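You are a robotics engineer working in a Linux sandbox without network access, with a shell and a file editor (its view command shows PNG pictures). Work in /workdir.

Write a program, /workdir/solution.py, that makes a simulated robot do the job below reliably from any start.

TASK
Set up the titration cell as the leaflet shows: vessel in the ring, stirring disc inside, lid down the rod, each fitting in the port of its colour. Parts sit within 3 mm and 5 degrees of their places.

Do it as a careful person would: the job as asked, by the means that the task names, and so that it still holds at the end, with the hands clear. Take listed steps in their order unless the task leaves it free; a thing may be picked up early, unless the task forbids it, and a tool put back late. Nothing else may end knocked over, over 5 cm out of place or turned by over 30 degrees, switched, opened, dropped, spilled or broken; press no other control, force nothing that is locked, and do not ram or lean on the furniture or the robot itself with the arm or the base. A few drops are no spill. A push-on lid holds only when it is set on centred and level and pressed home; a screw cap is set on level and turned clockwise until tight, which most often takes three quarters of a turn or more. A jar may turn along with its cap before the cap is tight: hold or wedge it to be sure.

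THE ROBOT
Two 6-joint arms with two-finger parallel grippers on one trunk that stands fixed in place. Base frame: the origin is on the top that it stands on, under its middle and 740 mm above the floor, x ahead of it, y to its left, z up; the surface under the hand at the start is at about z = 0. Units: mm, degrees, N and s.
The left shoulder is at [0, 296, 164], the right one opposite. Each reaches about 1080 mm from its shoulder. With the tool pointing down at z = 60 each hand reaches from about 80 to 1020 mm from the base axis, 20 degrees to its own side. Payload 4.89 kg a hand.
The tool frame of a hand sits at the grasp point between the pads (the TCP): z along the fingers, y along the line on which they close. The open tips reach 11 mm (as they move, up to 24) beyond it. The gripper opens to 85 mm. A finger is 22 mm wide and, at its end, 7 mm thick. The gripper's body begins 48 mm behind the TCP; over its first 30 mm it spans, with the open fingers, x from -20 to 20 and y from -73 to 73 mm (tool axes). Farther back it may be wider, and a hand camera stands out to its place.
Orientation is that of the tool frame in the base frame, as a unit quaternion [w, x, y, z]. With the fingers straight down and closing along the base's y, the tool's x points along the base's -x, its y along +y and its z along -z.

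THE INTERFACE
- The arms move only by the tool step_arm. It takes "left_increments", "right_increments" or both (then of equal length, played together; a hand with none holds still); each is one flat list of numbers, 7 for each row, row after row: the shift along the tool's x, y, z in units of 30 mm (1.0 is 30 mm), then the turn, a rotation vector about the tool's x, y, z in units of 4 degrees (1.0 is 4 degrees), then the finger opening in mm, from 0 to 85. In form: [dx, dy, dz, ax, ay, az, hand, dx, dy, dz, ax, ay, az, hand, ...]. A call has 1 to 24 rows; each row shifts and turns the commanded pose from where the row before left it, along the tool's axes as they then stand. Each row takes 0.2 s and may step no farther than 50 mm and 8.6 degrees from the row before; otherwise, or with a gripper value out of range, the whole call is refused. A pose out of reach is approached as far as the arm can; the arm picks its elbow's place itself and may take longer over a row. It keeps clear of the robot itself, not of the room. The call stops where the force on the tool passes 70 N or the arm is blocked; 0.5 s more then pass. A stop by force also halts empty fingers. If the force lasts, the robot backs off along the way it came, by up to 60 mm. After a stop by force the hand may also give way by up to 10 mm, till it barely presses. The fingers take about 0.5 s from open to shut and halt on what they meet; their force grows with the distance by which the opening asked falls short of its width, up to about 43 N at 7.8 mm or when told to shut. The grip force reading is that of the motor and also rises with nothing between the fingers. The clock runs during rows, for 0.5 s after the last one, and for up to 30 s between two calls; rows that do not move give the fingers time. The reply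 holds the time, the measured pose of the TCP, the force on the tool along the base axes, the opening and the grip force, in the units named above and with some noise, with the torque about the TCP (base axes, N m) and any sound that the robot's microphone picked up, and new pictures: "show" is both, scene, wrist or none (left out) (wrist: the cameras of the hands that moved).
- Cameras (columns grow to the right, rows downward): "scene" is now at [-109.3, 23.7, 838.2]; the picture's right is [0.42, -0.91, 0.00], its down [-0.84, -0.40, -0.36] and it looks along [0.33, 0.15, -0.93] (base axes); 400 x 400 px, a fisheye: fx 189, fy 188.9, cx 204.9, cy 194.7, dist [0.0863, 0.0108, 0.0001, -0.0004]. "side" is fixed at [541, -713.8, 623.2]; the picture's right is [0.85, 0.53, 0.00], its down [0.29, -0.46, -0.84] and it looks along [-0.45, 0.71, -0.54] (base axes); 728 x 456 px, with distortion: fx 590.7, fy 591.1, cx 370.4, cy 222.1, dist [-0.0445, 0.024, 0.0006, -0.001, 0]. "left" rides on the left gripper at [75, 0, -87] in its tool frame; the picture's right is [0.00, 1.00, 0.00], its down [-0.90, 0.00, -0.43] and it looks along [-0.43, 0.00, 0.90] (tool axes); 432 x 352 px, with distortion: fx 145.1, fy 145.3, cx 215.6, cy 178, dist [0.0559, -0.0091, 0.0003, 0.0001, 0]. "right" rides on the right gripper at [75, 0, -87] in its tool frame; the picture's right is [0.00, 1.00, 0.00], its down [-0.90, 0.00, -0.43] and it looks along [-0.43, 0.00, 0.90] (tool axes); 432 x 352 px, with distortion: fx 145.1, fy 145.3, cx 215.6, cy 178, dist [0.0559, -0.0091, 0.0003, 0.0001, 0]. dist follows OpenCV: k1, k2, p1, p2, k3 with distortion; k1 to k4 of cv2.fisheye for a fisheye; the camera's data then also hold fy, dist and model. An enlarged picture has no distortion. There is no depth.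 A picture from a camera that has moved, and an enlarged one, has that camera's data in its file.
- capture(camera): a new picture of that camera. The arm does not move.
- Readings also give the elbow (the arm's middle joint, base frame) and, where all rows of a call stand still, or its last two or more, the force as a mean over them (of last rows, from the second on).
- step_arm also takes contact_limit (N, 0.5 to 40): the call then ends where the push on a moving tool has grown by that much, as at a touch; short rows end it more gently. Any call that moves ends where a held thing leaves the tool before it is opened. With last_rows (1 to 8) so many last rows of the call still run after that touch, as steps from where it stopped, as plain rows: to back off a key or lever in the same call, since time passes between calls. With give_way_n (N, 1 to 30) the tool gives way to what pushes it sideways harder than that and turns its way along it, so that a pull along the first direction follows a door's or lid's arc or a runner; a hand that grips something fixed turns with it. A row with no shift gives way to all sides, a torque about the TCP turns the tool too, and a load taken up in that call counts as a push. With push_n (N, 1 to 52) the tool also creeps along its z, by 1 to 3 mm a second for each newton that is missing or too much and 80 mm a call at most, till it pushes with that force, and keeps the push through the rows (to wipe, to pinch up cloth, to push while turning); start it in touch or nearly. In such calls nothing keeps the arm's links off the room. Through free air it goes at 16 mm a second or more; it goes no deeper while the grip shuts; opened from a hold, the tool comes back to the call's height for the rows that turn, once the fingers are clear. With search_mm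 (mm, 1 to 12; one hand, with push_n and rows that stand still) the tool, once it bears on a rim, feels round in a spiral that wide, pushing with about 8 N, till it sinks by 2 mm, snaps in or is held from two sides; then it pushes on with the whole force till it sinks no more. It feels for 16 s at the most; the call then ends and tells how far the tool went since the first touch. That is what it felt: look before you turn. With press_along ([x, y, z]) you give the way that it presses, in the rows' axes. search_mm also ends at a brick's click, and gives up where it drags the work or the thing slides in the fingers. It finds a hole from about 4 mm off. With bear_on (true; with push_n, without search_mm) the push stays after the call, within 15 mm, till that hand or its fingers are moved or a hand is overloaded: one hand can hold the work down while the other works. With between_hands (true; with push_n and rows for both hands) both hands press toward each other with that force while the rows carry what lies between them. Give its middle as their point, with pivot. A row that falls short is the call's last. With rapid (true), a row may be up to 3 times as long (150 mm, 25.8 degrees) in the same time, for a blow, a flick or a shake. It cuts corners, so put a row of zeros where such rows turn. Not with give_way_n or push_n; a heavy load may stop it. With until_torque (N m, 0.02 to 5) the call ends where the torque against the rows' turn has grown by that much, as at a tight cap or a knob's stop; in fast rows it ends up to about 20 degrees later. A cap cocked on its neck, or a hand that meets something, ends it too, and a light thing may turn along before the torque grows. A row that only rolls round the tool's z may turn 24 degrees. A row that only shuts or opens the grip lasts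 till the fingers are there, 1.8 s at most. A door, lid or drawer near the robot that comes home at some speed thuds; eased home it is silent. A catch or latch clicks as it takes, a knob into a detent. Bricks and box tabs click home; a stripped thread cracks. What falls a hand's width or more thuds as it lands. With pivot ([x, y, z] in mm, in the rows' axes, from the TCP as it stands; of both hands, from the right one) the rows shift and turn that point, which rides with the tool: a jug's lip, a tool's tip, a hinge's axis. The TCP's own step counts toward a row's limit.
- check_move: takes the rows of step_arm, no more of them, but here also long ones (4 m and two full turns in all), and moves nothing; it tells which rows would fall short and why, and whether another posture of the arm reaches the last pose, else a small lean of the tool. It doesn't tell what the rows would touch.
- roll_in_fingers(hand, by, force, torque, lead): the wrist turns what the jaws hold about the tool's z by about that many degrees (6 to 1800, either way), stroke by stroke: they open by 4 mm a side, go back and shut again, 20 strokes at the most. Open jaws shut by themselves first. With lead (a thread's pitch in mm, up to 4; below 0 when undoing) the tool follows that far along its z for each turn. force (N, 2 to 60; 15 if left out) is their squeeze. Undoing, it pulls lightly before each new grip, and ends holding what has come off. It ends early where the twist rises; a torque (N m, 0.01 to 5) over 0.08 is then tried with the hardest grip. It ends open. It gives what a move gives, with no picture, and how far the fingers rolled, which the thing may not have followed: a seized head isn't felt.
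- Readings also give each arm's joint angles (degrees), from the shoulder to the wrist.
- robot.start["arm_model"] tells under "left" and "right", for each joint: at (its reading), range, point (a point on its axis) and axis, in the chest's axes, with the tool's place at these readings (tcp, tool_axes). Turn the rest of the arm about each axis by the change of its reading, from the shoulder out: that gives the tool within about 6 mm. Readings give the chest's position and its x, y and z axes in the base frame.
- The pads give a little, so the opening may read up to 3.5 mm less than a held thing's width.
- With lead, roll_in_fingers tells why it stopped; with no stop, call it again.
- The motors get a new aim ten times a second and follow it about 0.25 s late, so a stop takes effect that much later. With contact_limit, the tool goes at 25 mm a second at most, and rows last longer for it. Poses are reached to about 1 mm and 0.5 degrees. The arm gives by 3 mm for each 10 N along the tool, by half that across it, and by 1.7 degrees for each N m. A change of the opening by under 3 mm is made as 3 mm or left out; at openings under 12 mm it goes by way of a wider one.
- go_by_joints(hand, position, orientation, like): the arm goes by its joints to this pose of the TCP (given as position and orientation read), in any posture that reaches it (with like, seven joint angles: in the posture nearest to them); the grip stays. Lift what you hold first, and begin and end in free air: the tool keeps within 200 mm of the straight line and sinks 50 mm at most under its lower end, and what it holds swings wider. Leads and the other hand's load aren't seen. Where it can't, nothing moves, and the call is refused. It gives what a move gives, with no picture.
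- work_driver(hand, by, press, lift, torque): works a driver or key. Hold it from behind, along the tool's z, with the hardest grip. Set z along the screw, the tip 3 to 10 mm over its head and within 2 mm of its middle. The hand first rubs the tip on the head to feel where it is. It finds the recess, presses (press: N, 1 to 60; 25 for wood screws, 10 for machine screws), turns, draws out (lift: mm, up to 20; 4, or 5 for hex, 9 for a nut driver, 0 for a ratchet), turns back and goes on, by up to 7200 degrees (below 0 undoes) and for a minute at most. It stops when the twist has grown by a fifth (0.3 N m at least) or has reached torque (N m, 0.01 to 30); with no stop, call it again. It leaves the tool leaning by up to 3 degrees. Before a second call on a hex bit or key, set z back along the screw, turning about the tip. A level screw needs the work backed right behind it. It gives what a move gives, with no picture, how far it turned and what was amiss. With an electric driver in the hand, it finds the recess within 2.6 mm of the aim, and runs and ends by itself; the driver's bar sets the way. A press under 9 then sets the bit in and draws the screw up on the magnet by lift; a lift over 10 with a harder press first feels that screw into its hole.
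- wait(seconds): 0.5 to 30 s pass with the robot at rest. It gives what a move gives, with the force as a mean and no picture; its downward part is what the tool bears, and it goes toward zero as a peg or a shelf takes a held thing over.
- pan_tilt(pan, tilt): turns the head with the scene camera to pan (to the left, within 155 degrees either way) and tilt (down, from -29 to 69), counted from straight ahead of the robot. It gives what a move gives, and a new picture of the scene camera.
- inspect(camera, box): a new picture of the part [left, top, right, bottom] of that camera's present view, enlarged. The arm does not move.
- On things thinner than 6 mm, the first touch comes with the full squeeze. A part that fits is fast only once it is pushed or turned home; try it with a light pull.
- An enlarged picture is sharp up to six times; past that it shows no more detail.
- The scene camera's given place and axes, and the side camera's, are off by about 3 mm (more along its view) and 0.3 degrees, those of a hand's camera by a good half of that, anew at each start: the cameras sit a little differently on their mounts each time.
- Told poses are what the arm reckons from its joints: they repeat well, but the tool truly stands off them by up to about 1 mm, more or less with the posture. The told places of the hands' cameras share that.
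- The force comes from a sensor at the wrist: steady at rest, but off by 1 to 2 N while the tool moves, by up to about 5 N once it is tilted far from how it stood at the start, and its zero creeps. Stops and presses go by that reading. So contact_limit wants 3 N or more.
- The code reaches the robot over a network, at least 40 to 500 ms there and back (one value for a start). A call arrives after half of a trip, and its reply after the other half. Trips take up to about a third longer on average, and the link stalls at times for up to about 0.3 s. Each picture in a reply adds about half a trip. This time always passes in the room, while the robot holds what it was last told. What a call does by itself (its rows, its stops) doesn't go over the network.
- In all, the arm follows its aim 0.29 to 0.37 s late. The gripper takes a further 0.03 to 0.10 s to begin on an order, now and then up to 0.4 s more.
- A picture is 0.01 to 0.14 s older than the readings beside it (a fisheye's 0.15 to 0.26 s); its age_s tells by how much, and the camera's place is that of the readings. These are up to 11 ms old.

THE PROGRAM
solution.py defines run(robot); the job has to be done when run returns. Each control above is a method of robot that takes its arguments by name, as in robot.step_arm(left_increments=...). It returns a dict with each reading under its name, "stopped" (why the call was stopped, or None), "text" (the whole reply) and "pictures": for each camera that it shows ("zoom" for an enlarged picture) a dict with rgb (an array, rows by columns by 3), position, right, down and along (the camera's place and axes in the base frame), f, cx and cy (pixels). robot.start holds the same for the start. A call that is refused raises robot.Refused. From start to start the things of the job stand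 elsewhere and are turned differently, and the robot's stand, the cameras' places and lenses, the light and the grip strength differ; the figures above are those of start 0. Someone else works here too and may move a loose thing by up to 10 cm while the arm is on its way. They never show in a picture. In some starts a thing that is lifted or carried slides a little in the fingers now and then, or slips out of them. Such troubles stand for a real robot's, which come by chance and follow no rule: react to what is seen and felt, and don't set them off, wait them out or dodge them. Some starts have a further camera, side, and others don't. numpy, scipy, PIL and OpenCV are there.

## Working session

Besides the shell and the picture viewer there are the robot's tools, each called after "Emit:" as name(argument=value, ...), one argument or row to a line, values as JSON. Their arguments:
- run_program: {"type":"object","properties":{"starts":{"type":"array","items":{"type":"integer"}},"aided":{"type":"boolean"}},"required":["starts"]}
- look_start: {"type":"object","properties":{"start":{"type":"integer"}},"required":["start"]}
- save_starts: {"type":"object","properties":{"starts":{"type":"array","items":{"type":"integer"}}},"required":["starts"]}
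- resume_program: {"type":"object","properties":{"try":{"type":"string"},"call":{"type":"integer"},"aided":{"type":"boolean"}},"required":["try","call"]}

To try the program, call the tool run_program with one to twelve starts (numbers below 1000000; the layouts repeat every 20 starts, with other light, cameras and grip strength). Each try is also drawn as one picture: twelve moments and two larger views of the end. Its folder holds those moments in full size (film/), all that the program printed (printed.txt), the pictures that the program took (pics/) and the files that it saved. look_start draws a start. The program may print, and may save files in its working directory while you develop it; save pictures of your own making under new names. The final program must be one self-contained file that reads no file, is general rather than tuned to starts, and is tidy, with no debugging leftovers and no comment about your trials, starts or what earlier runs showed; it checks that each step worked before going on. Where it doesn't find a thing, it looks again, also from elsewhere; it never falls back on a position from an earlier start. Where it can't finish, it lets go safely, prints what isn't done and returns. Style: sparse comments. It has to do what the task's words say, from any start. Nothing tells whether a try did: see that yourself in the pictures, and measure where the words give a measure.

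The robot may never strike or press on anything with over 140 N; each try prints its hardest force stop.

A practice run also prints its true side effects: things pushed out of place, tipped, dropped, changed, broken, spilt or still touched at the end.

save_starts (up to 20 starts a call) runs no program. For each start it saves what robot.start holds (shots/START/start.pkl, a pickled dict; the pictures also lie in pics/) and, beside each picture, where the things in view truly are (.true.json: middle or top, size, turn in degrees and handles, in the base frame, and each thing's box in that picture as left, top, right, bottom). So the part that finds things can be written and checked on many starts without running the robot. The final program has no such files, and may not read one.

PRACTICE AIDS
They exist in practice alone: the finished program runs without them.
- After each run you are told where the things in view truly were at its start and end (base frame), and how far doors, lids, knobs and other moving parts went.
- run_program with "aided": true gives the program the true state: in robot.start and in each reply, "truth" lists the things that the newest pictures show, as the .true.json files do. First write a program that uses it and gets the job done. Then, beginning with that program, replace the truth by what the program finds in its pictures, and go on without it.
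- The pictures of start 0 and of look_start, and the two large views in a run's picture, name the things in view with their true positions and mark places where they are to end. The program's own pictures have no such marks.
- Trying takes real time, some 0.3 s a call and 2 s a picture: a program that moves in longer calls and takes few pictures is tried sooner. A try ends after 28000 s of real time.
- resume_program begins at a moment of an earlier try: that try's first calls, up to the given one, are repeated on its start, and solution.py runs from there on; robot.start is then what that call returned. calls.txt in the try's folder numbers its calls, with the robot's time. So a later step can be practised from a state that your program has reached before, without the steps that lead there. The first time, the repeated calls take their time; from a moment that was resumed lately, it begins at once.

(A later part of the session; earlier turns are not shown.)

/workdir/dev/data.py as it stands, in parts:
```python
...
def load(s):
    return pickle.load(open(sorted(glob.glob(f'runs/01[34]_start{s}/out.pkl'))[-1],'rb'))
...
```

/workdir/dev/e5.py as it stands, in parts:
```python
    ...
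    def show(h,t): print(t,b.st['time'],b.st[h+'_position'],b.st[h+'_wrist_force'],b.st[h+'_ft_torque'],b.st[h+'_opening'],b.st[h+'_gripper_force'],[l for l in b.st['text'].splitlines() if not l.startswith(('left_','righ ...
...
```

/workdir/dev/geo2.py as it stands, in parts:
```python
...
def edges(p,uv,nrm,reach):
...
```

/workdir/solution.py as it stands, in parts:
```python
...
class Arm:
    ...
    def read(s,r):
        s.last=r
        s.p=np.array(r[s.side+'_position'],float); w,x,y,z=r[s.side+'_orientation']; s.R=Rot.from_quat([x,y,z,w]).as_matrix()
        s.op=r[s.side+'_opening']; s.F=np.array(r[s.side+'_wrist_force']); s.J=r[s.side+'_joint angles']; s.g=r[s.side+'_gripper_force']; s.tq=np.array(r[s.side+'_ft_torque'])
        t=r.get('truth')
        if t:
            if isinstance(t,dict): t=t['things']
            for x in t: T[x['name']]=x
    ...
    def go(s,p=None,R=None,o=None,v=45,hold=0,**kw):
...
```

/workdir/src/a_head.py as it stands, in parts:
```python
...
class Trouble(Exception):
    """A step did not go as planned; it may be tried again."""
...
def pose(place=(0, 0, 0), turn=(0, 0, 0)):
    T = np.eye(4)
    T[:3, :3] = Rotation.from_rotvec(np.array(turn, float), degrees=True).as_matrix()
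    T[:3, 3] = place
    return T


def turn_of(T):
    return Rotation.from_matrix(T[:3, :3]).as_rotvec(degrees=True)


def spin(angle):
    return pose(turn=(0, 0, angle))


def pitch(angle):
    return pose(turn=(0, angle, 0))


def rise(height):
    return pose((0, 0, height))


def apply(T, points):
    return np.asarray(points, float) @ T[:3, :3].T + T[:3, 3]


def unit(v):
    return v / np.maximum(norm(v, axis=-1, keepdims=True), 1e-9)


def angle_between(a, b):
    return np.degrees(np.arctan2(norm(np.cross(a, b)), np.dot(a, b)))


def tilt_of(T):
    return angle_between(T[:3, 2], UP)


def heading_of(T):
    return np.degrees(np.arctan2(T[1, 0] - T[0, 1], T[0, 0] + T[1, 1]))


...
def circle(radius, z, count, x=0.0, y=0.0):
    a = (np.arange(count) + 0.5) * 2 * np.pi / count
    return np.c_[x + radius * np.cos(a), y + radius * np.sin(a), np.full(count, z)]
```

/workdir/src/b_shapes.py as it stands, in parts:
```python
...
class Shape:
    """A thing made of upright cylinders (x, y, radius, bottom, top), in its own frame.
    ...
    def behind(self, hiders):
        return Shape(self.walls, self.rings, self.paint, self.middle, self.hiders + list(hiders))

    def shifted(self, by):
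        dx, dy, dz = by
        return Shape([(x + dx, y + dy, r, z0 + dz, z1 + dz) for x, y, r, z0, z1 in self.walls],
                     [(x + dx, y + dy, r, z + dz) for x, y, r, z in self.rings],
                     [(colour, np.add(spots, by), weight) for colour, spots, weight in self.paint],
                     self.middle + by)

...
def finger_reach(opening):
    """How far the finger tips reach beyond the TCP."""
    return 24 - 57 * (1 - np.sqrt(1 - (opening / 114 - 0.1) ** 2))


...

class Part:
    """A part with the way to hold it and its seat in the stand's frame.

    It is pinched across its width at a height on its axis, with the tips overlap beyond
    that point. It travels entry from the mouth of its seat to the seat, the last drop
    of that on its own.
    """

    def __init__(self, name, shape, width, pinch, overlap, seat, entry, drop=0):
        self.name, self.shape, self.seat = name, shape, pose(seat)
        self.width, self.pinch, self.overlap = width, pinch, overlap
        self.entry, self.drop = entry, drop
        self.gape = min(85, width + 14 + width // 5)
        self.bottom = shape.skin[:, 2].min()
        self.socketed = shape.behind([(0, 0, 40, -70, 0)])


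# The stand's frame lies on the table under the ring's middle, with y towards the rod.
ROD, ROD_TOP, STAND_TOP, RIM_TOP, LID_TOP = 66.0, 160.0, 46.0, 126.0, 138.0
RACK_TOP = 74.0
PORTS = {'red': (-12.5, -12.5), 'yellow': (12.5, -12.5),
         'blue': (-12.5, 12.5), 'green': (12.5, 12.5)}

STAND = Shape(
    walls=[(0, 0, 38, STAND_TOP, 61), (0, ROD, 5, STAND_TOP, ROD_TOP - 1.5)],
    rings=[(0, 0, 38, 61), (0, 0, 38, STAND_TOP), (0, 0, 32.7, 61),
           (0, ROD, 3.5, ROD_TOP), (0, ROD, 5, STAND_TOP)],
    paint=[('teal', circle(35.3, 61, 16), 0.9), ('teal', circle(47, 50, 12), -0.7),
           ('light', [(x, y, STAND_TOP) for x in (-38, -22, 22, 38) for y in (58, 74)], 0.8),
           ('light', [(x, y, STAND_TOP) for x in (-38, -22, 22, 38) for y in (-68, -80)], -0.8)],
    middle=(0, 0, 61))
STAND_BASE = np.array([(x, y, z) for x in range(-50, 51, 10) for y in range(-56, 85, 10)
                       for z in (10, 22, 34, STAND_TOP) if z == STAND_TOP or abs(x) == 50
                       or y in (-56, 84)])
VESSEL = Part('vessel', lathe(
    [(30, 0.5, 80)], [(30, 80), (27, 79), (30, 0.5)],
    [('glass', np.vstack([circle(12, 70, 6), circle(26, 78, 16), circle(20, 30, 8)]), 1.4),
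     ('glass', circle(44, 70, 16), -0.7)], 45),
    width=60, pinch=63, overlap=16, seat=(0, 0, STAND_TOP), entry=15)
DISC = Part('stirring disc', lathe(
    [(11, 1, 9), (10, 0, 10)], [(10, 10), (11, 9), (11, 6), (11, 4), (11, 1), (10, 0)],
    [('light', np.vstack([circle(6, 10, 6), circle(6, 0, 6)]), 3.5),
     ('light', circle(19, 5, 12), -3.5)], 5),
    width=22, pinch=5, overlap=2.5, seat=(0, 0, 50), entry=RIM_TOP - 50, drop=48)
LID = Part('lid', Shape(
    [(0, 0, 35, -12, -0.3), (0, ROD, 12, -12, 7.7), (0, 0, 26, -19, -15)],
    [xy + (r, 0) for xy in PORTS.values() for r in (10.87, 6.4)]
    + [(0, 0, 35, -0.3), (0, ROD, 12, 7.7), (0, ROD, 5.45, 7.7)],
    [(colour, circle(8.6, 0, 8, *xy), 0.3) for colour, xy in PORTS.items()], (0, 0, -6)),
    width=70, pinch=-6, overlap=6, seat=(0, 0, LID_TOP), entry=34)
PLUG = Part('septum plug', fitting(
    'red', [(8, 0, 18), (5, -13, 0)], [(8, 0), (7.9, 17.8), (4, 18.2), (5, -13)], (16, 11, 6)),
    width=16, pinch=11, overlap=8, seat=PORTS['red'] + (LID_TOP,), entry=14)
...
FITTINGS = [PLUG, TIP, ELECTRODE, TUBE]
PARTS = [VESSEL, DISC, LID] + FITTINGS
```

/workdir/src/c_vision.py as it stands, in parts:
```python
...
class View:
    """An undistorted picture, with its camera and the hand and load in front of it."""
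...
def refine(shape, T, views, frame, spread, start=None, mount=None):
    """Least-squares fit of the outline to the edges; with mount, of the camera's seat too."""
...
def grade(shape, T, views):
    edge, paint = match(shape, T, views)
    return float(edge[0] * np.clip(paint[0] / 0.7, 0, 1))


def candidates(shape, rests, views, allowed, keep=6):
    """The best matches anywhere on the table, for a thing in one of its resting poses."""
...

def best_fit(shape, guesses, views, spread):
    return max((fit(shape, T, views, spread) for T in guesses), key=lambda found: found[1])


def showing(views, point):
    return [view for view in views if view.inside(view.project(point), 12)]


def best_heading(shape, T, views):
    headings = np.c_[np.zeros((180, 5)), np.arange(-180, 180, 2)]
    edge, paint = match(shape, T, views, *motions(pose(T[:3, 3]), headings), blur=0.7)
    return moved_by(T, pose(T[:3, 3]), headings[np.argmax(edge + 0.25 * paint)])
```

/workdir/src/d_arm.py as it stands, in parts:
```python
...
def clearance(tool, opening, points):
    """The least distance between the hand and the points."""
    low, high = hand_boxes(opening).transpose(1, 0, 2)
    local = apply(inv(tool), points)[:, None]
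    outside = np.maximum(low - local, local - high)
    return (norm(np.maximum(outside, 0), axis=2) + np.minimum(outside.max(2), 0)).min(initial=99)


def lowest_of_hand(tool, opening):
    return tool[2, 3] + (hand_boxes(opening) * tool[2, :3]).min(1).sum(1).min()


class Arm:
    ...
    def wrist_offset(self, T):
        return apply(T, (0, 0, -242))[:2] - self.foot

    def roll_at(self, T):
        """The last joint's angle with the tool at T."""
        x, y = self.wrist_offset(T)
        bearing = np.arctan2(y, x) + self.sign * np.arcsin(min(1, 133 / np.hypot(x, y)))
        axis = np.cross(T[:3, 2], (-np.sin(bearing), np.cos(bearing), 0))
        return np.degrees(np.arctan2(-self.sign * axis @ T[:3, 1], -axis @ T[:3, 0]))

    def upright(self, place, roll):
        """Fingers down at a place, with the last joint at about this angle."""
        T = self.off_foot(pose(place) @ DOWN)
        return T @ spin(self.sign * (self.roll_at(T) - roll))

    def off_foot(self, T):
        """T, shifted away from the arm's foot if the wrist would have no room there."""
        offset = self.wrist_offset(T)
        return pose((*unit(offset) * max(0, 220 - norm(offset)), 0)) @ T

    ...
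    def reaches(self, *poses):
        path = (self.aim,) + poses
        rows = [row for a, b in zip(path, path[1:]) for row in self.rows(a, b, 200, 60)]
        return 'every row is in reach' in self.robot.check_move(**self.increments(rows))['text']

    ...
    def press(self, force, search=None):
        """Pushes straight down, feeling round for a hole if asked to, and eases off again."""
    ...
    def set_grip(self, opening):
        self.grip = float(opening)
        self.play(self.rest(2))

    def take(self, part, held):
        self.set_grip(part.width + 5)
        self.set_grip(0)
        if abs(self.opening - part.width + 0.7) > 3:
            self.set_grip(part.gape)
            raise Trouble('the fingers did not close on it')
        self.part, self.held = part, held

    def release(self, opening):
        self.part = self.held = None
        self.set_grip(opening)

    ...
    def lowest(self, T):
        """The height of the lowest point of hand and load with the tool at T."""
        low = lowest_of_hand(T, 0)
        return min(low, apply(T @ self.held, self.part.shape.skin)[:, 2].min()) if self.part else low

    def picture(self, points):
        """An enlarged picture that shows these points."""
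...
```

```bash
cd /workdir && python - <<'EOF'
b=open('src/b_shapes.py').read()
old=b[b.index("class Part:"):b.index("# The stand's frame")]
new='''class Part:
    """A part with the way to hold it and its seat in the stand's frame.

    It is pinched across its width at a height on its axis, with the tips overlap beyond
    that point, and let go by opening slack wider. It travels entry from the mouth of
    its seat to the seat, the last drop of that on its own.
    """

    def __init__(self, name, shape, width, pinch, overlap, seat, entry, slack=8, drop=0):
        self.name, self.shape, self.seat = name, shape, pose(seat)
        self.width, self.pinch, self.overlap = width, pinch, overlap
        self.entry, self.slack, self.drop = entry, slack, drop
        self.gape = min(85, width + 14 + width // 5)
        self.bottom, self.top = shape.skin[:, 2].min(), shape.edges[:, 2].max()
        self.socketed = shape.behind([(0, 0, 40, -70, 0)])
        ends = [wall[3:] for wall in shape.walls if abs(2 * wall[2] - width) < 2.5]
        self.waist = np.outer(np.arange(np.min(ends), np.max(ends), 0.5), UP)

    def hold(self, turn, lean):
        """The tool's pose in the part's frame."""
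        return (rise(self.pinch) @ spin(turn) @ pitch(180 + lean)
                @ rise(self.overlap - finger_reach(self.width)))

    def bite(self, held):
        """The length along which the pads bear on it."""
        x, _, z = apply(held, self.waist).T
        return 0.5 * np.sum((np.abs(x) < 10.5) & (np.abs(z - finger_reach(self.width) + 18) < 18))


'''
b=b.replace(old,new)
b=b.replace("seat=(0, 0, STAND_TOP), entry=15)","seat=(0, 0, STAND_TOP), entry=15, slack=22)")
b=b.replace("entry=RIM_TOP - 50, drop=48)","entry=RIM_TOP - 50, slack=3.5, drop=50)")
b=b.replace("seat=(0, 0, LID_TOP), entry=34)","seat=(0, 0, LID_TOP), entry=34, slack=15)")
open('src/b_shapes.py','w').write(b)
c=open('src/c_vision.py').read()
c=c.replace("    return float(edge[0] * np.clip(paint[0] / 0.7, 0, 1))","    return float(edge[0] * (np.clip(paint[0] / 0.7, 0, 1) if shape.paint else 1))")
open('src/c_vision.py','w').write(c)
EOF
cat > src/e_job.py <<'EOF'
# --------------------------------------------------------------------- job

SEEN = 0.4          # the grade from which a fit counts as a sighting
STANDOFF = 45
TOUCH = 5
LEANS = (0, 10, -10, 20, -20, 30, -30, 40, -40, 45, -45)


def resting_poses(part, fallen):
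    """The ways a part may stand, or else lie, as poses about the origin."""
    if part is LID:
        return [rise(24 if fallen else 26) @ spin(a) for a in range(0, 360, 15)]
    lying = [spin(a) @ rise(part.width / 2 + 2) @ pitch(90) @ rise(-part.shape.middle[2])
             for a in range(0, 360, 20)]
    if part is DISC:
        return [rise(6)] + lying[:9:2]
    if fallen:
        return lying
    return [rise(RACK_TOP if part in FITTINGS else 6)]


def in_rack(part, T):
    return part in FITTINGS and tilt_of(T) < 20


def visible_shape(part, T):
    return part.socketed if in_rack(part, T) else part.shape


def spread_of(part, T):
    """How far a rough sighting may be off."""
    if in_rack(part, T):
        return 3, 3, 1, 1, 1, 0
    return (3, 3, 3, 12, 12, 12) if part is DISC else (4, 4, 4, 8, 8, 6)


def settled(part, T):
    """T without what the fit cannot tell: a slight tilt, and a round part's turn."""
    middle, axis = apply(T, part.shape.middle), T[:3, 2]
    if part is DISC and axis[2] < 0:
        axis = -axis
    tilt = angle_between(UP, axis)
    if tilt < (12 if part is DISC else 4):
        tilt = 0
    heading = heading_of(T) if part is LID else 0
    return pose(middle, unit(np.cross(UP, axis)) * tilt) @ spin(heading) @ pose(-part.shape.middle)


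class Job:
    """Keeps what is known of the scene: the cell's pose, and sightings of the loose parts."""

    def __init__(self, robot):
        self.left, self.right = Arm(robot, 'left'), Arm(robot, 'right')
        self.active, self.calibrated = None, []
        self.cell, self.seated = None, []
        self.sightings, self.blocked = {}, []
        self.ceiling = ROD_TOP + 15

    # ------------------------------------------------------------ moving

    def above(self, arm, T):
        """T, raised until hand and load pass over everything on the table."""
        return rise(max(0, self.ceiling - arm.lowest(T))) @ T

    def travel(self, arm, goal):
        lifted = self.above(arm, arm.aim)
        if lifted[2, 3] > arm.aim[2, 3] + 2:
            arm.go(lifted, 25)
        arm.go(self.above(arm, goal))

    def park(self, arm):
        self.travel(arm, pose((300, 520 * arm.sign, 400)) @ DOWN)

    def use(self, arm):
        """Gives the table to this arm, and calibrates its camera the first time."""
        if self.active is not arm:
            self.park(self.right if arm is self.left else self.left)
            self.active = arm
        if arm not in self.calibrated:
            self.travel(arm, pose((330, 130 * arm.sign, 330)) @ DOWN)
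            table = np.median(arm.picture(circle(240, 0, 12, 290, 130 * arm.sign))['rgb'], (0, 1))
            arm.white = (table / table.mean()).astype(np.float32)
            self.calibrate(arm)
            self.calibrated.append(arm)
        return arm

    # ------------------------------------------------------------ seeing

    def survey(self, arm, lanes, x=330):
        views = []
        for y in lanes:
            self.travel(arm, pose((x, y * arm.sign, 330)) @ DOWN)
            views.append(View(arm.picture(circle(240, 0, 12, x - 40, y * arm.sign)), arm))
        return views

    def look(self, arm, shape, T, roll=0, back=0, aside=60):
        """Two close views of a thing, from either side."""
        over = arm.upright(apply(T, shape.middle), roll)
        views = []
        for side in (aside, -aside):
            self.travel(arm, arm.off_foot(over @ pose((-back, side, 0))))
            views.append(arm.view(shape, T))
        return views

    def cell_shape(self, painted=False):
        """What shows best of the cell: the stand, or once it is on, the lid."""
        shapes = [part.shape.shifted(part.seat[:3, 3]) for part in self.seated if part is not DISC]
        shapes = shapes[1:] if LID in self.seated else [STAND] + shapes
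        return Shape(sum((s.walls for s in shapes), []), sum((s.rings for s in shapes), []),
                     shapes[0].paint if painted else [], shapes[0].middle)

    def cell_sightings(self, arm):
        shape = self.cell_shape(painted=True)
        rests = [spin(a) for a in range(0, 360, 20)]
        for x, lanes in ((330, (140, 0, -140)), (420, (250, 120, -10, -140))):
            views = self.survey(arm, lanes, x)
            found = []
            for T in candidates(shape, rests, views, lambda places: 1, keep=4):
                seen = showing(views, apply(T, shape.middle))
                T = fit(shape, T, seen, (3, 3, 2, 0, 0, 8))[0]
                found.append(fit(shape, best_heading(shape, T, seen), seen, (1, 1, 2, 0, 0, 3)))
            if found:
                T = max(found, key=lambda f: f[1])[0]
                yield pose((*T[:2, 3], 0)) @ spin(heading_of(T))

    def cell_guesses(self, arm):
        if self.cell is not None:
            yield self.cell
        yield from self.cell_sightings(arm)
        raise Trouble('the stand is not to be found')

    def find_cell(self, arm, roll=0, back=55, aside=60, hiders=()):
        shape = self.cell_shape().behind(hiders)
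        for guess in self.cell_guesses(arm):
            views = self.look(arm, shape, guess, roll, back, aside)
            T, value = fit(shape, guess, views, (3, 3, 0, 0, 0, 3))
            if min(grade(shape, T, [view]) for view in views) > 0.8 * SEEN and value > SEEN:
                self.cell = T
                return views

    def calibrate(self, arm):
        """Finds how the camera sits on the hand, from views all round the cell."""
        shape = self.cell_shape()
        for guess in self.cell_guesses(arm):
            views = []
            for roll, height in ((-135, 200), (-45, 250), (45, 200), (135, 250)):
                self.travel(arm, arm.upright(guess[:3, 3] + height * UP, roll))
                views.append(arm.view(shape, guess))
            fits = [fit(shape, guess, [view], (5, 5, 4, 0, 0, 3))[0] for view in views]
            place = np.mean([T[:3, 3] for T in fits], 0) * (1, 1, 0)
            turn = np.median([heading_of(inv(guess) @ T) for T in fits])
            shift = np.mean([(place - T[:3, 3]) @ view.camera[:3, :3]
                             for T, view in zip(fits, views)], 0)
            for view in views:
                view.camera = view.camera @ pose(shift)
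            T = refine(shape, pose(place) @ spin(heading_of(guess) + turn), views, pose(place),
                       (3, 3, 0, 0, 0, 3), mount=(2, 2, 2, 0.3, 0.3, 0.3))
            if min(grade(shape, T, [view]) for view in views) > SEEN:
                self.cell, arm.correction = T, inv(views[0].told) @ views[0].camera
                return

    def scan(self, part, views, fallen):
        """The likeliest poses of a loose part in the views of a survey."""
        def allowed(places):
            return norm(places[:, :2] - self.cell[:2, 3], axis=1) > 50

        rests = resting_poses(part, fallen)
        shape = visible_shape(part, rests[0])
        found = [fit(shape, T, showing(views, apply(T, shape.middle)), spread_of(part, T))
                 for T in candidates(shape, rests, views, allowed)]
        poses = []
        for T, value in sorted(found, key=lambda f: -f[1]):
            if value > 0.1 and all(norm(apply(T, shape.middle) - apply(U, shape.middle)) > 15
                                   for U in poses):
                poses.append(T)
        return poses[:2]

    def part_guesses(self, part):
        """Where to look for a part and with which arm: where last seen, then ever wider."""
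        arms = (self.right, self.left) if part in FITTINGS else (self.left, self.right)
        for T in self.sightings.get(part, []):
            near = T[1, 3] * arms[0].sign > -200
            yield self.use(arms[0] if near else arms[1]), T
        fellows = [p for p in PARTS if p not in self.seated and (p in FITTINGS) == (part in FITTINGS)]
        for arm, x, lanes in ((arms[0], 330, (-10, 130, 270, 410)),
                              (arms[0], 420, (480, 340, 200, 60, -80, -220)),
                              (arms[1], 330, (-10, 130, 270, 410))):
            views = self.survey(self.use(arm), lanes, x)
            for fellow in fellows:
                self.sightings[fellow] = self.scan(fellow, views, fallen=False)
            fellows = [part]
            for T in self.sightings[part]:
                yield arm, T
            for T in self.scan(part, views, fallen=True):
                yield arm, T
        raise Trouble('it is not to be found')

    def locate(self, part):
        for arm, guess in self.part_guesses(part):
            shape = visible_shape(part, guess)
            views = self.look(arm, shape, guess)
            guesses = [guess]
            if part is DISC:
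                guesses += [pose(apply(guess, shape.middle)) @ spin(a) @ pitch(tilt) @ rise(-5)
                            for tilt, step in ((0, 360), (35, 60), (90, 90))
                            for a in range(0, 360 if tilt < 90 else 180, step)]
            T, value = best_fit(shape, guesses, views, spread_of(part, guess))
            if value > SEEN:
                self.sightings[part] = [settled(part, T)]
                return arm, views

    def sight_load(self, arm):
        """Measures how the part sits in the fingers, in case it has slid."""
        part = arm.part
        T = arm.tool @ arm.held
        views = [arm.view(part.shape, T)]
        frame = arm.tool @ pose(apply(arm.held, part.pinch * UP))
        kept, value = fit(part.shape, T, views, (0.5, 0.3, 0.5, 0.2, 0.5, 0.3), frame)
        slid, better = fit(part.shape, T, views, (4, 0.3, 6, 0.2, 8, 0.3), frame)
        arm.held = inv(arm.tool) @ (slid if better > value + 0.08 else kept)

    # ---------------------------------------------------------- planning

    def obstacles(self, near, without):
        clouds = [apply(self.cell, np.vstack([STAND_BASE, STAND.skin]))] + self.blocked
        for part in PARTS:
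            if part in self.seated and part not in without:
                clouds.append(apply(self.cell @ part.seat, part.shape.skin))
            elif part not in without:
                clouds += [apply(T, part.shape.skin) for T in self.sightings.get(part, [])[:1]]
        points = np.vstack(clouds)
        return points[norm(points - near, axis=1) < 200]

    def strain(self, arm, tool):
        """A cost for an awkward posture; infinite for one that the arm cannot take."""
        roll, tilt = abs(arm.roll_at(tool)), angle_between(tool[:3, 2], -UP)
        wrist_height = apply(tool, (0, 0, -242))[2]
        cramp = np.interp(wrist_height, (272, 317, 442), (252, 228, 195)) - norm(arm.wrist_offset(tool))
        if roll > ROLL_LIMIT or tilt > 52 or cramp > 25:
            return np.inf
        return roll / 100 + tilt / 40 + max(0, cramp + 5) / 4

    def seat_pose(self, part, held, turn):
        """The tool's pose with the part at its seat, or as near as the finger tips allow."""
        tool = self.cell @ part.seat @ rise(part.drop) @ spin(turn) @ inv(held)
        floor = LID_TOP + 1 if part in FITTINGS else 0
        return rise(max(0, floor - lowest_of_hand(tool, part.width))) @ tool

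    def seat_turns(self, arm, part, held):
        """The turns about the seat's axis that leave the hand room, best first."""
        points = self.obstacles(apply(self.cell, part.seat[:3, 3]), [part, VESSEL, LID])
        options = []
        for turn in [0] if part is LID else range(0, 360, 15):
            tool = self.seat_pose(part, held, turn)
            room = min(clearance(rise(up) @ tool, part.width + part.slack, points) for up in (0, 20))
            cost = self.strain(arm, tool) + max(0, 8 - room)
            if room > 0.5 and np.isfinite(cost):
                options.append((cost, turn))
        return [turn for _, turn in sorted(options)]

    def plan_grasp(self, arm, part):
        T = self.sightings[part][0]
        skin = apply(T, part.shape.skin)
        points = np.vstack([self.obstacles(T[:3, 3], [part]), skin])
        floor = RACK_TOP if in_rack(part, T) else max(skin[:, 2].min(), 0)
        if part is LID:
            turns = {side + off: abs(off) / 10 + side / 180
                     for side in (90, 270) for off in (0, 15, -15, 30, -30)}
        else:
            turns = dict.fromkeys(range(0, 360, 15), 0)
        options = []
        for turn, cost_of_turn in turns.items():
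            for lean in LEANS + ((60, -60, 90, -90) if part is DISC else ()):
                tool = T @ part.hold(turn, lean)
                low = min(lowest_of_hand(tool, opening) for opening in (part.width, part.gape))
                tool = rise(max(0, floor + 2 - low)) @ tool
                tool = tool @ pose((0, (inv(tool) @ T)[1, 3], 0))
                bite = part.bite(inv(tool) @ T)
                cost = self.strain(arm, tool) + cost_of_turn + 0.8 * max(0, 7 - bite)
                if bite < 3 or np.isinf(cost):
                    continue
                room = min(clearance(tool @ rise(-back), part.gape, points) for back in (0, 20, 40))
                if room > 1:
                    options.append((cost + max(0, 7 - room) + min(abs(lean), 45) / 8, tool))
        for _, tool in sorted(options, key=lambda option: option[0])[:40]:
            if part is DISC or self.seat_turns(arm, part, inv(tool) @ T):
                if arm.reaches(self.above(arm, tool @ rise(-STANDOFF)), tool @ rise(-STANDOFF), tool):
                    return tool
        raise Trouble('there is no way to take hold of it')

    # ---------------------------------------------------------- handling

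    def pick(self, part):
        arm, views = self.locate(part)
        T = self.sightings[part][0]
        tool = self.plan_grasp(arm, part)
        shape, held = visible_shape(part, T), inv(tool) @ T
        arm.grip = part.gape
        self.travel(arm, tool @ rise(-STANDOFF))
        if arm.go(tool @ rise(-STANDOFF), touch=TOUCH):
            raise Trouble('something is in the way to it')
        view = arm.view(shape, T)
        if fit(shape, T, [view], (1.5, 1.5, 1, 2, 2, 1))[1] < 0.8 * SEEN:
            raise Trouble('it has been moved')
        T = fit(shape, T, views + [view], (1, 1, 1, 0, 0, 1))[0]
        T = settled(part, T) if part is LID else pose(
            apply(T, shape.middle) - apply(self.sightings[part][0], shape.middle)) @ self.sightings[part][0]
        self.sightings[part] = [T]
        if arm.go(T @ inv(held), 4, TOUCH):
            arm.go(arm.tool @ rise(-1.5), touch=TOUCH)
            held = inv(arm.aim) @ T
            if part.bite(held) < 3:
                tip = finger_reach(part.gape)
                self.blocked.append(apply(arm.tool, [(0, y * (part.gape / 2 + 4), tip) for y in (-1, 1)]))
                arm.go(arm.aim @ rise(-STANDOFF), 10)
                raise Trouble('a finger met something')
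        arm.take(part, held)
        arm.go(rise(part.entry + 8 if in_rack(part, T) else 25) @ arm.aim, 10)
        return arm

    def lower(self, arm, part, goal):
        """Lowers the part onto its seat; tells how far it stayed above it."""
        if arm.go(rise(-2) @ goal, 2, TOUCH) and part is PLUG:
            arm.press(25)
        return arm.tool[2, 3] - goal[2, 3]

    def insert(self, arm, part):
        self.travel(arm, arm.upright(arm.aim[:3, 3], np.clip(arm.roll_at(arm.aim), -150, 150)))
        self.sight_load(arm)
        turns = self.seat_turns(arm, part, arm.held)
        roll = arm.roll_at(self.seat_pose(part, arm.held, turns[0])) if turns else 0
        views = self.find_cell(arm, np.clip(roll, -135, 135))
        for turn in self.seat_turns(arm, part, arm.held):
            goal = self.seat_pose(part, arm.held, turn)
            if arm.reaches(self.above(arm, goal), goal):
                break
        else:
            raise Trouble('there is no way to bring it to its seat')
        hover = rise(part.entry - part.drop + 7)
        self.travel(arm, hover @ goal)
        if arm.go(hover @ goal, 5, TOUCH):
            raise Trouble('something is in the way to its seat')
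        self.sight_load(arm)
        shape = self.cell_shape()
        view = arm.view(shape, self.cell)
        if fit(shape, self.cell, [view], (1.5, 1.5, 0, 0, 0, 1))[1] < 0.7 * SEEN:
            raise Trouble('the stand has been moved')
        self.cell = fit(shape, self.cell, [view], (0.6, 0.6, 0, 0, 0, 0.3))[0]
        goal = self.seat_pose(part, arm.held, turn)
        arm.go(hover @ goal, 2, TOUCH)
        near_enough = {DISC: 10, PLUG: 7}.get(part, 3.5)
        if self.lower(arm, part, goal) > near_enough:
            if part is DISC:
                raise Trouble('the fingers met the vessel')
            arm.press(8, search=4)
            goal[:2, 3] = arm.tool[:2, 3]
            if self.lower(arm, part, goal) > near_enough:
                raise Trouble('it does not go into its seat')
        self.ceiling = max(self.ceiling, part.seat[2, 3] + part.top + 15)
        arm.release(part.width + part.slack)
        arm.go(arm.aim @ rise(-35), 8)

    def press_home(self, arm, part, force):
        """Presses on the top of a fitting with the shut fingers."""
        top = apply(self.cell @ part.seat, part.top * UP)
        tool = arm.upright(top + finger_reach(0) * UP, np.clip(arm.roll_at(arm.aim), -150, 150))
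        self.travel(arm, tool)
        arm.set_grip(0)
        arm.go(rise(-2) @ tool, 4, TOUCH)
        arm.go(rise(-20) @ arm.aim, 1, force)
        arm.go(rise(30) @ arm.aim, 10)
        arm.set_grip(60)

    def offset_from_seat(self, arm, part):
        """Where the part is seen, relative to its seat; None if it is not seen there."""
        own = part.shape.shifted(part.seat[:3, 3])
        back, aside = (75, 22) if part is DISC else (55, 60)
        views = self.find_cell(arm, np.clip(arm.roll_at(arm.aim), -120, 120), back, aside, own.walls)
        others = [] if part is DISC else self.cell_shape().shifted(-part.seat[:3, 3]).walls
        shape = (part.socketed if part in FITTINGS else part.shape).behind(others)
        seat = self.cell @ part.seat
        T, value = fit(shape, seat, views, (4, 4, 1, 0, 0, 0) if part is DISC else (2, 2, 4, 2, 2, 2))
        return inv(seat) @ T if value > 0.7 * SEEN else None

    def install(self, part):
        arm = self.active if self.active.part else self.pick(part)
        self.insert(arm, part)
        if part is PLUG:
            self.press_home(arm, part, 38)
        offset = self.offset_from_seat(arm, part)
        if offset is None:
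            raise Trouble('it is not seen in its seat')
        self.seated.append(part)

    def assemble(self):
        for arm in (self.left, self.right):
            arm.go(rise(max(0, 330 - arm.aim[2, 3])) @ arm.aim)
        self.use(self.left)
        for part in PARTS:
            for _ in range(4):
                try:
                    self.install(part)
                    break
                except Trouble as trouble:
                    print(f'{part.name}: {trouble}')
            else:
                return

    def withdraw(self):
        for arm in (self.left, self.right):
            self.park(arm)


def run(robot):
    job = Job(robot)
    try:
        job.assemble()
    except (Trouble, robot.Refused) as trouble:
        print(trouble)
    job.withdraw()
    missing = [part.name for part in PARTS if part not in job.seated]
    print('Not done: ' + ', '.join(missing) if missing else 'The cell is set up.')
EOF
cat > dev/hook.py <<'EOF'


# ---- development logging (not part of the final program)
import pickle as _pickle, sys as _sys, time as _time, traceback as _tb
np.set_printoptions(precision=1, suppress=True, linewidth=170)
_LOG = {'views': [], 'fits': []}
_STATE = {'truth': {}, 'time': 0, 'n': 0, 'calls': 0}
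def _vec(T): return np.r_[T[:3, 3], turn_of(T)]
def _say(*a): print(f"[{_STATE['calls']:3d} {_STATE['time']:5.0f}]", *a)
_view_init = View.__init__
def _init(self, picture, arm):
    _view_init(self, picture, arm)
    self.raw = picture['rgb']; self.n = len(_LOG['views'])
    _LOG['views'].append(dict(picture={k: v for k, v in picture.items() if k != 'rgb'}, png=cv2.imencode('.png', picture['rgb'])[1],
        correction=arm.correction, white=arm.white, tool=arm.tool, opening=arm.opening, part=arm.part and arm.part.name, held=arm.held,
        side=arm.side, caller=[f.name for f in _tb.extract_stack()[-6:-1]], call=_STATE['calls']))
View.__init__ = _init
_fit = fit
def fit(shape, T, views, spread, frame=None):
    F, g = _fit(shape, T, views, spread, frame)
    who = _sys._getframe(1)
    while who.f_code.co_name.startswith('<') or who.f_code.co_name == 'best_fit': who = who.f_back
    name = who.f_code.co_name
    _LOG['fits'].append(dict(who=name, shape=(shape.walls, shape.rings, shape.paint, shape.middle, shape.hiders), T0=T, T=F, g=g, spread=spread, frame=frame,
        views=[v.n for v in views], cameras=[v.camera for v in views], load=[bool(v.load and v.load[0] is shape) for v in views]))
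    d = inv(frame) @ F @ inv(T) @ frame if frame is not None else None
    if name not in ('scan', 'cell_sightings', 'calibrate') and not (name == 'locate' and g < .5 and shape is DISC.shape):
        _say(f"  fit#{len(_LOG['fits'])-1} {name} v{[v.n for v in views]} g{g:.2f}", 'at', F[:3, 3], f'tilt {tilt_of(F):.1f} hd {heading_of(F):.1f}', 'moved',
             _vec(d) if d is not None else apply(F, shape.middle) - apply(T, shape.middle))
    return F, g
def _wrap(cls, name, show):
    old = getattr(cls, name)
    def new(self, *a, **k):
        t = _time.process_time()
        r = old(self, *a, **k)
        s = show(self, r, *a, **k)
        if s is not None: _say(name, s, f'({_time.process_time()-t:.1f}s)')
        return r
    setattr(cls, name, new)
_wrap(Job, 'calibrate', lambda s, r, arm: f'{arm.side} {_vec(arm.correction).round(2).tolist()} cell {_vec(s.cell)}')
_wrap(Job, 'scan', lambda s, r, part, views, fallen: f'{part.name} {fallen} ' + ' '.join(f"{T[:3,3]} g{[f['g'] for f in _LOG['fits'] if f['T'] is T][0]:.2f}" for T in r))
_wrap(Job, 'plan_grasp', lambda s, r, arm, part: f'{part.name} tool {r[:3,3]} tilt {angle_between(r[:3,2],-UP):.0f} lean {angle_between(r[:3,2],-s.sightings[part][0][:3,2]):.0f} roll {arm.roll_at(r):.0f}')
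_wrap(Job, 'lower', lambda s, r, arm, part, goal: f'{part.name} left {r:.1f} xy {arm.tool[:2,3]-goal[:2,3]} F {_STATE.get(arm.side)}')
_wrap(Job, 'offset_from_seat', lambda s, r, arm, part: f'{part.name} {None if r is None else _vec(r)}')
_wrap(Arm, 'take', lambda s, r, part, held: f'{part.name} opening {s.opening}')
_wrap(Arm, 'play', lambda s, r, rows, **k: f'{r[:110]} {k} at {s.tool[:3,3]} F {_STATE.get(s.side)}' if r else None)
_wrap(Arm, 'reaches', lambda s, r, *p: None if r else _STATE['text'][:200].replace('\n', ' '))
class _Spy:
    def __init__(self, robot): self._robot = robot; self.start = robot.start; self.Refused = robot.Refused
    def __getattr__(self, name):
        def call(**k):
            r = getattr(self._robot, name)(**k)
            _STATE['calls'] += 1; _STATE['time'] = r.get('time', _STATE['time']); _STATE['text'] = r.get('text')
            for side in ('left', 'right'):
                if side + '_wrist_force' in r: _STATE[side] = r[side + '_wrist_force']
            for line in (r.get('text') or '').split('\n'):
                if line.startswith(('sound', 'heard')): _say('SOUND', line)
            t = r.get('truth')
            if t:
                for x in (t['things'] if isinstance(t, dict) else t):
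                    now = (x['centre'], x['yaw'], x['tilt']); old = _STATE['truth'].get(x['name'])
                    if old != now: _say('      truth', x['name'], *now)
                    _STATE['truth'][x['name']] = now
            return r
        return call
_run = run
def run(robot):
    try: _run(_Spy(robot))
    finally:
        _pickle.dump(_LOG, open('log.pkl', 'wb'))
        print('views', len(_LOG['views']), 'cpu', round(_time.process_time()))
EOF
cat > build.sh <<'EOF'
#!/bin/bash
cd /workdir
cat src/*.py > solution.py
if [ "$1" = dev ]; then cat dev/hook.py >> solution.py; fi
python -m py_compile solution.py && wc -l solution.py
EOF
chmod +x build.sh; ./build.sh dev; python -c "
exec(open('solution.py').read())
for p in PARTS: print(p.name,p.bite(inv(p.hold(0,0))),p.top,p.bottom,p.gape)
"
```

```text
1148 solution.py
vessel 33.0 80.0 0.5 85
stirring disc 7.0 10.0 0.0 40
lid 11.5 7.7 -19.0 85
septum plug 14.5 18.2 -13.0 33
dosing tip 19.5 33.5 -56.5 30
platinum electrode 20.0 49.6 -57.0 32
drying tube 24.0 72.5 -15.0 34
```

Emit:
run_program(
  starts=[18],
  aided=true,
)

```text
start 18: the program ran to its end; ended at 190 s after 129 calls; force stops 0; side effects: tc disc is still touched; picture: runs/017_start18/film.png
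truly, at the start (base frame, mm): titration stand middle [348.0, -4.0, 80.0], turned 160.0 degrees; titration vessel middle [378.0, 312.0, 48.0], turned -89.0 degrees; stirring disc middle [312.0, 312.0, 13.0], turned -89.0 degrees; cell lid middle [363.0, 188.0, 22.0], turned -35.0 degrees; septum plug middle [297.0, -250.0, 76.0], turned -95.0 degrees; dosing tip middle [303.0, -166.0, 61.0], turned -95.0 degrees; platinum electrode middle [293.0, -291.0, 69.0], turned -95.0 degrees; drying tube middle [300.0, -208.0, 102.0], turned -95.0 degrees; titration cell leaflet middle [573.0, -20.0, 133.0], turned -91.0 degrees; cell parts holder middle [350.0, 252.0, 4.0], turned -89.0 degrees; fitting holder middle [294.0, -228.0, 37.0], turned -95.0 degrees; lens wipe box middle [640.0, -510.0, 35.0], turned -97.0 degrees
truly, at the end (base frame, mm): titration stand middle [348.0, -4.0, 80.0], turned 160.0 degrees; titration vessel middle [353.0, 10.0, 86.0], turned -155.0 degrees; stirring disc middle [298.0, 520.0, 379.0], turned -75.0 degrees; cell lid middle [363.0, 188.0, 22.0], turned -35.0 degrees; septum plug middle [297.0, -250.0, 76.0], turned -95.0 degrees; dosing tip middle [303.0, -166.0, 61.0], turned -95.0 degrees; platinum electrode middle [293.0, -291.0, 69.0], turned -95.0 degrees; drying tube middle [300.0, -208.0, 102.0], turned -95.0 degrees
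[111   163]       truth stirring disc [337.0, 11.0, 191.0] -82.0 32
[112   166]       truth stirring disc [337.0, 11.0, 148.0] -82.0 32
[113   166]   fit#71 sight_load v[37] g0.02 at [354.6  11.3 132.7] tilt 0.1 hd -5.3 moved [-0.3  0.4 -0.4  0.   0.   0. ]
[113   166]   fit#72 sight_load v[37] g0.13 at [359.5  10.2 145.2] tilt 26.2 hd -5.3 moved [ -0.1  -0.1 -14.4  -0.   26.1  -0. ]
[114   166]   fit#73 insert v[38] g0.78 at [353.9  10.1   0. ] tilt 0.0 hd 159.8 moved [-0.3 -0.7 -0. ]
[114   166]   fit#74 insert v[38] g0.78 at [353.9  10.1   0. ] tilt 0.0 hd 159.7 moved [-0.3 -0.7  0. ]
[115   170]       truth stirring disc [334.0, 11.0, 130.0] -80.0 9
[115   170] play stopped in row 13 (left hand): the force on the tool changed by as much as was asked; the commanded pose now l {'contact_limit': 5} at [337.8  10.7 149.9] F [0.3, 0.6, 0.4] (0.0s)
[116   171] play stopped in row 3 (left hand): the force on the tool changed by as much as was asked; the commanded pose now li {'contact_limit': 5} at [337.8  10.6 149.9] F [0.1, 0.4, 0.5] (0.0s)
[116   171] lower stirring disc left 37.0 xy [ 2.  -0.6] F [0.1, 0.4, 0.5] (0.0s)
stirring disc: the fingers met the vessel
[117   173]       truth stirring disc [333.0, 11.0, 180.0] -80.0 9
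[118   174]       truth stirring disc [336.0, 11.0, 178.0] -83.0 0
[119   174]       truth stirring disc [336.0, 10.0, 178.0] -83.0 0
[119   174]   fit#75 sight_load v[39] g0.12 at [356.5   9.2 187.3] tilt 6.0 hd -8.1 moved [ 0.   0.4  0.2  0.  -0.   0. ]
[119   174]   fit#76 sight_load v[39] g0.04 at [355.5   9.2 197.2] tilt 21.3 hd -8.1 moved [  2.3   0.3  -9.4   0.  -15.3   0. ]
[120   176]       truth stirring disc [435.0, 7.0, 179.0] -125.0 0
[122   178]       truth stirring disc [342.0, -70.0, 178.0] -125.0 0
[123   178]   fit#77 find_cell v[40, 41] g0.79 at [354.   10.8   0. ] tilt 0.0 hd 159.6 moved [0.1 0.7 0. ]
[125   180]       truth stirring disc [339.0, 26.0, 179.0] -125.0 6
[126   184]       truth stirring disc [340.0, 26.0, 130.0] -125.0 6
[126   184] play stopped in row 12 (left hand): the force on the tool changed by as much as was asked; the commanded pose now l {'contact_limit': 5} at [342.2  23.7 150.9] F [-0.1, 0.4, 1.0] (0.0s)
stirring disc: something is in the way to its seat
[127   185]       truth stirring disc [340.0, 26.0, 180.0] -125.0 6
[128   189]       truth stirring disc [298.0, 520.0, 379.0] -75.0 0
Not done: stirring disc, lid, septum plug, dosing tip, platinum electrode, drying tube
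views 42 cpu 18
```

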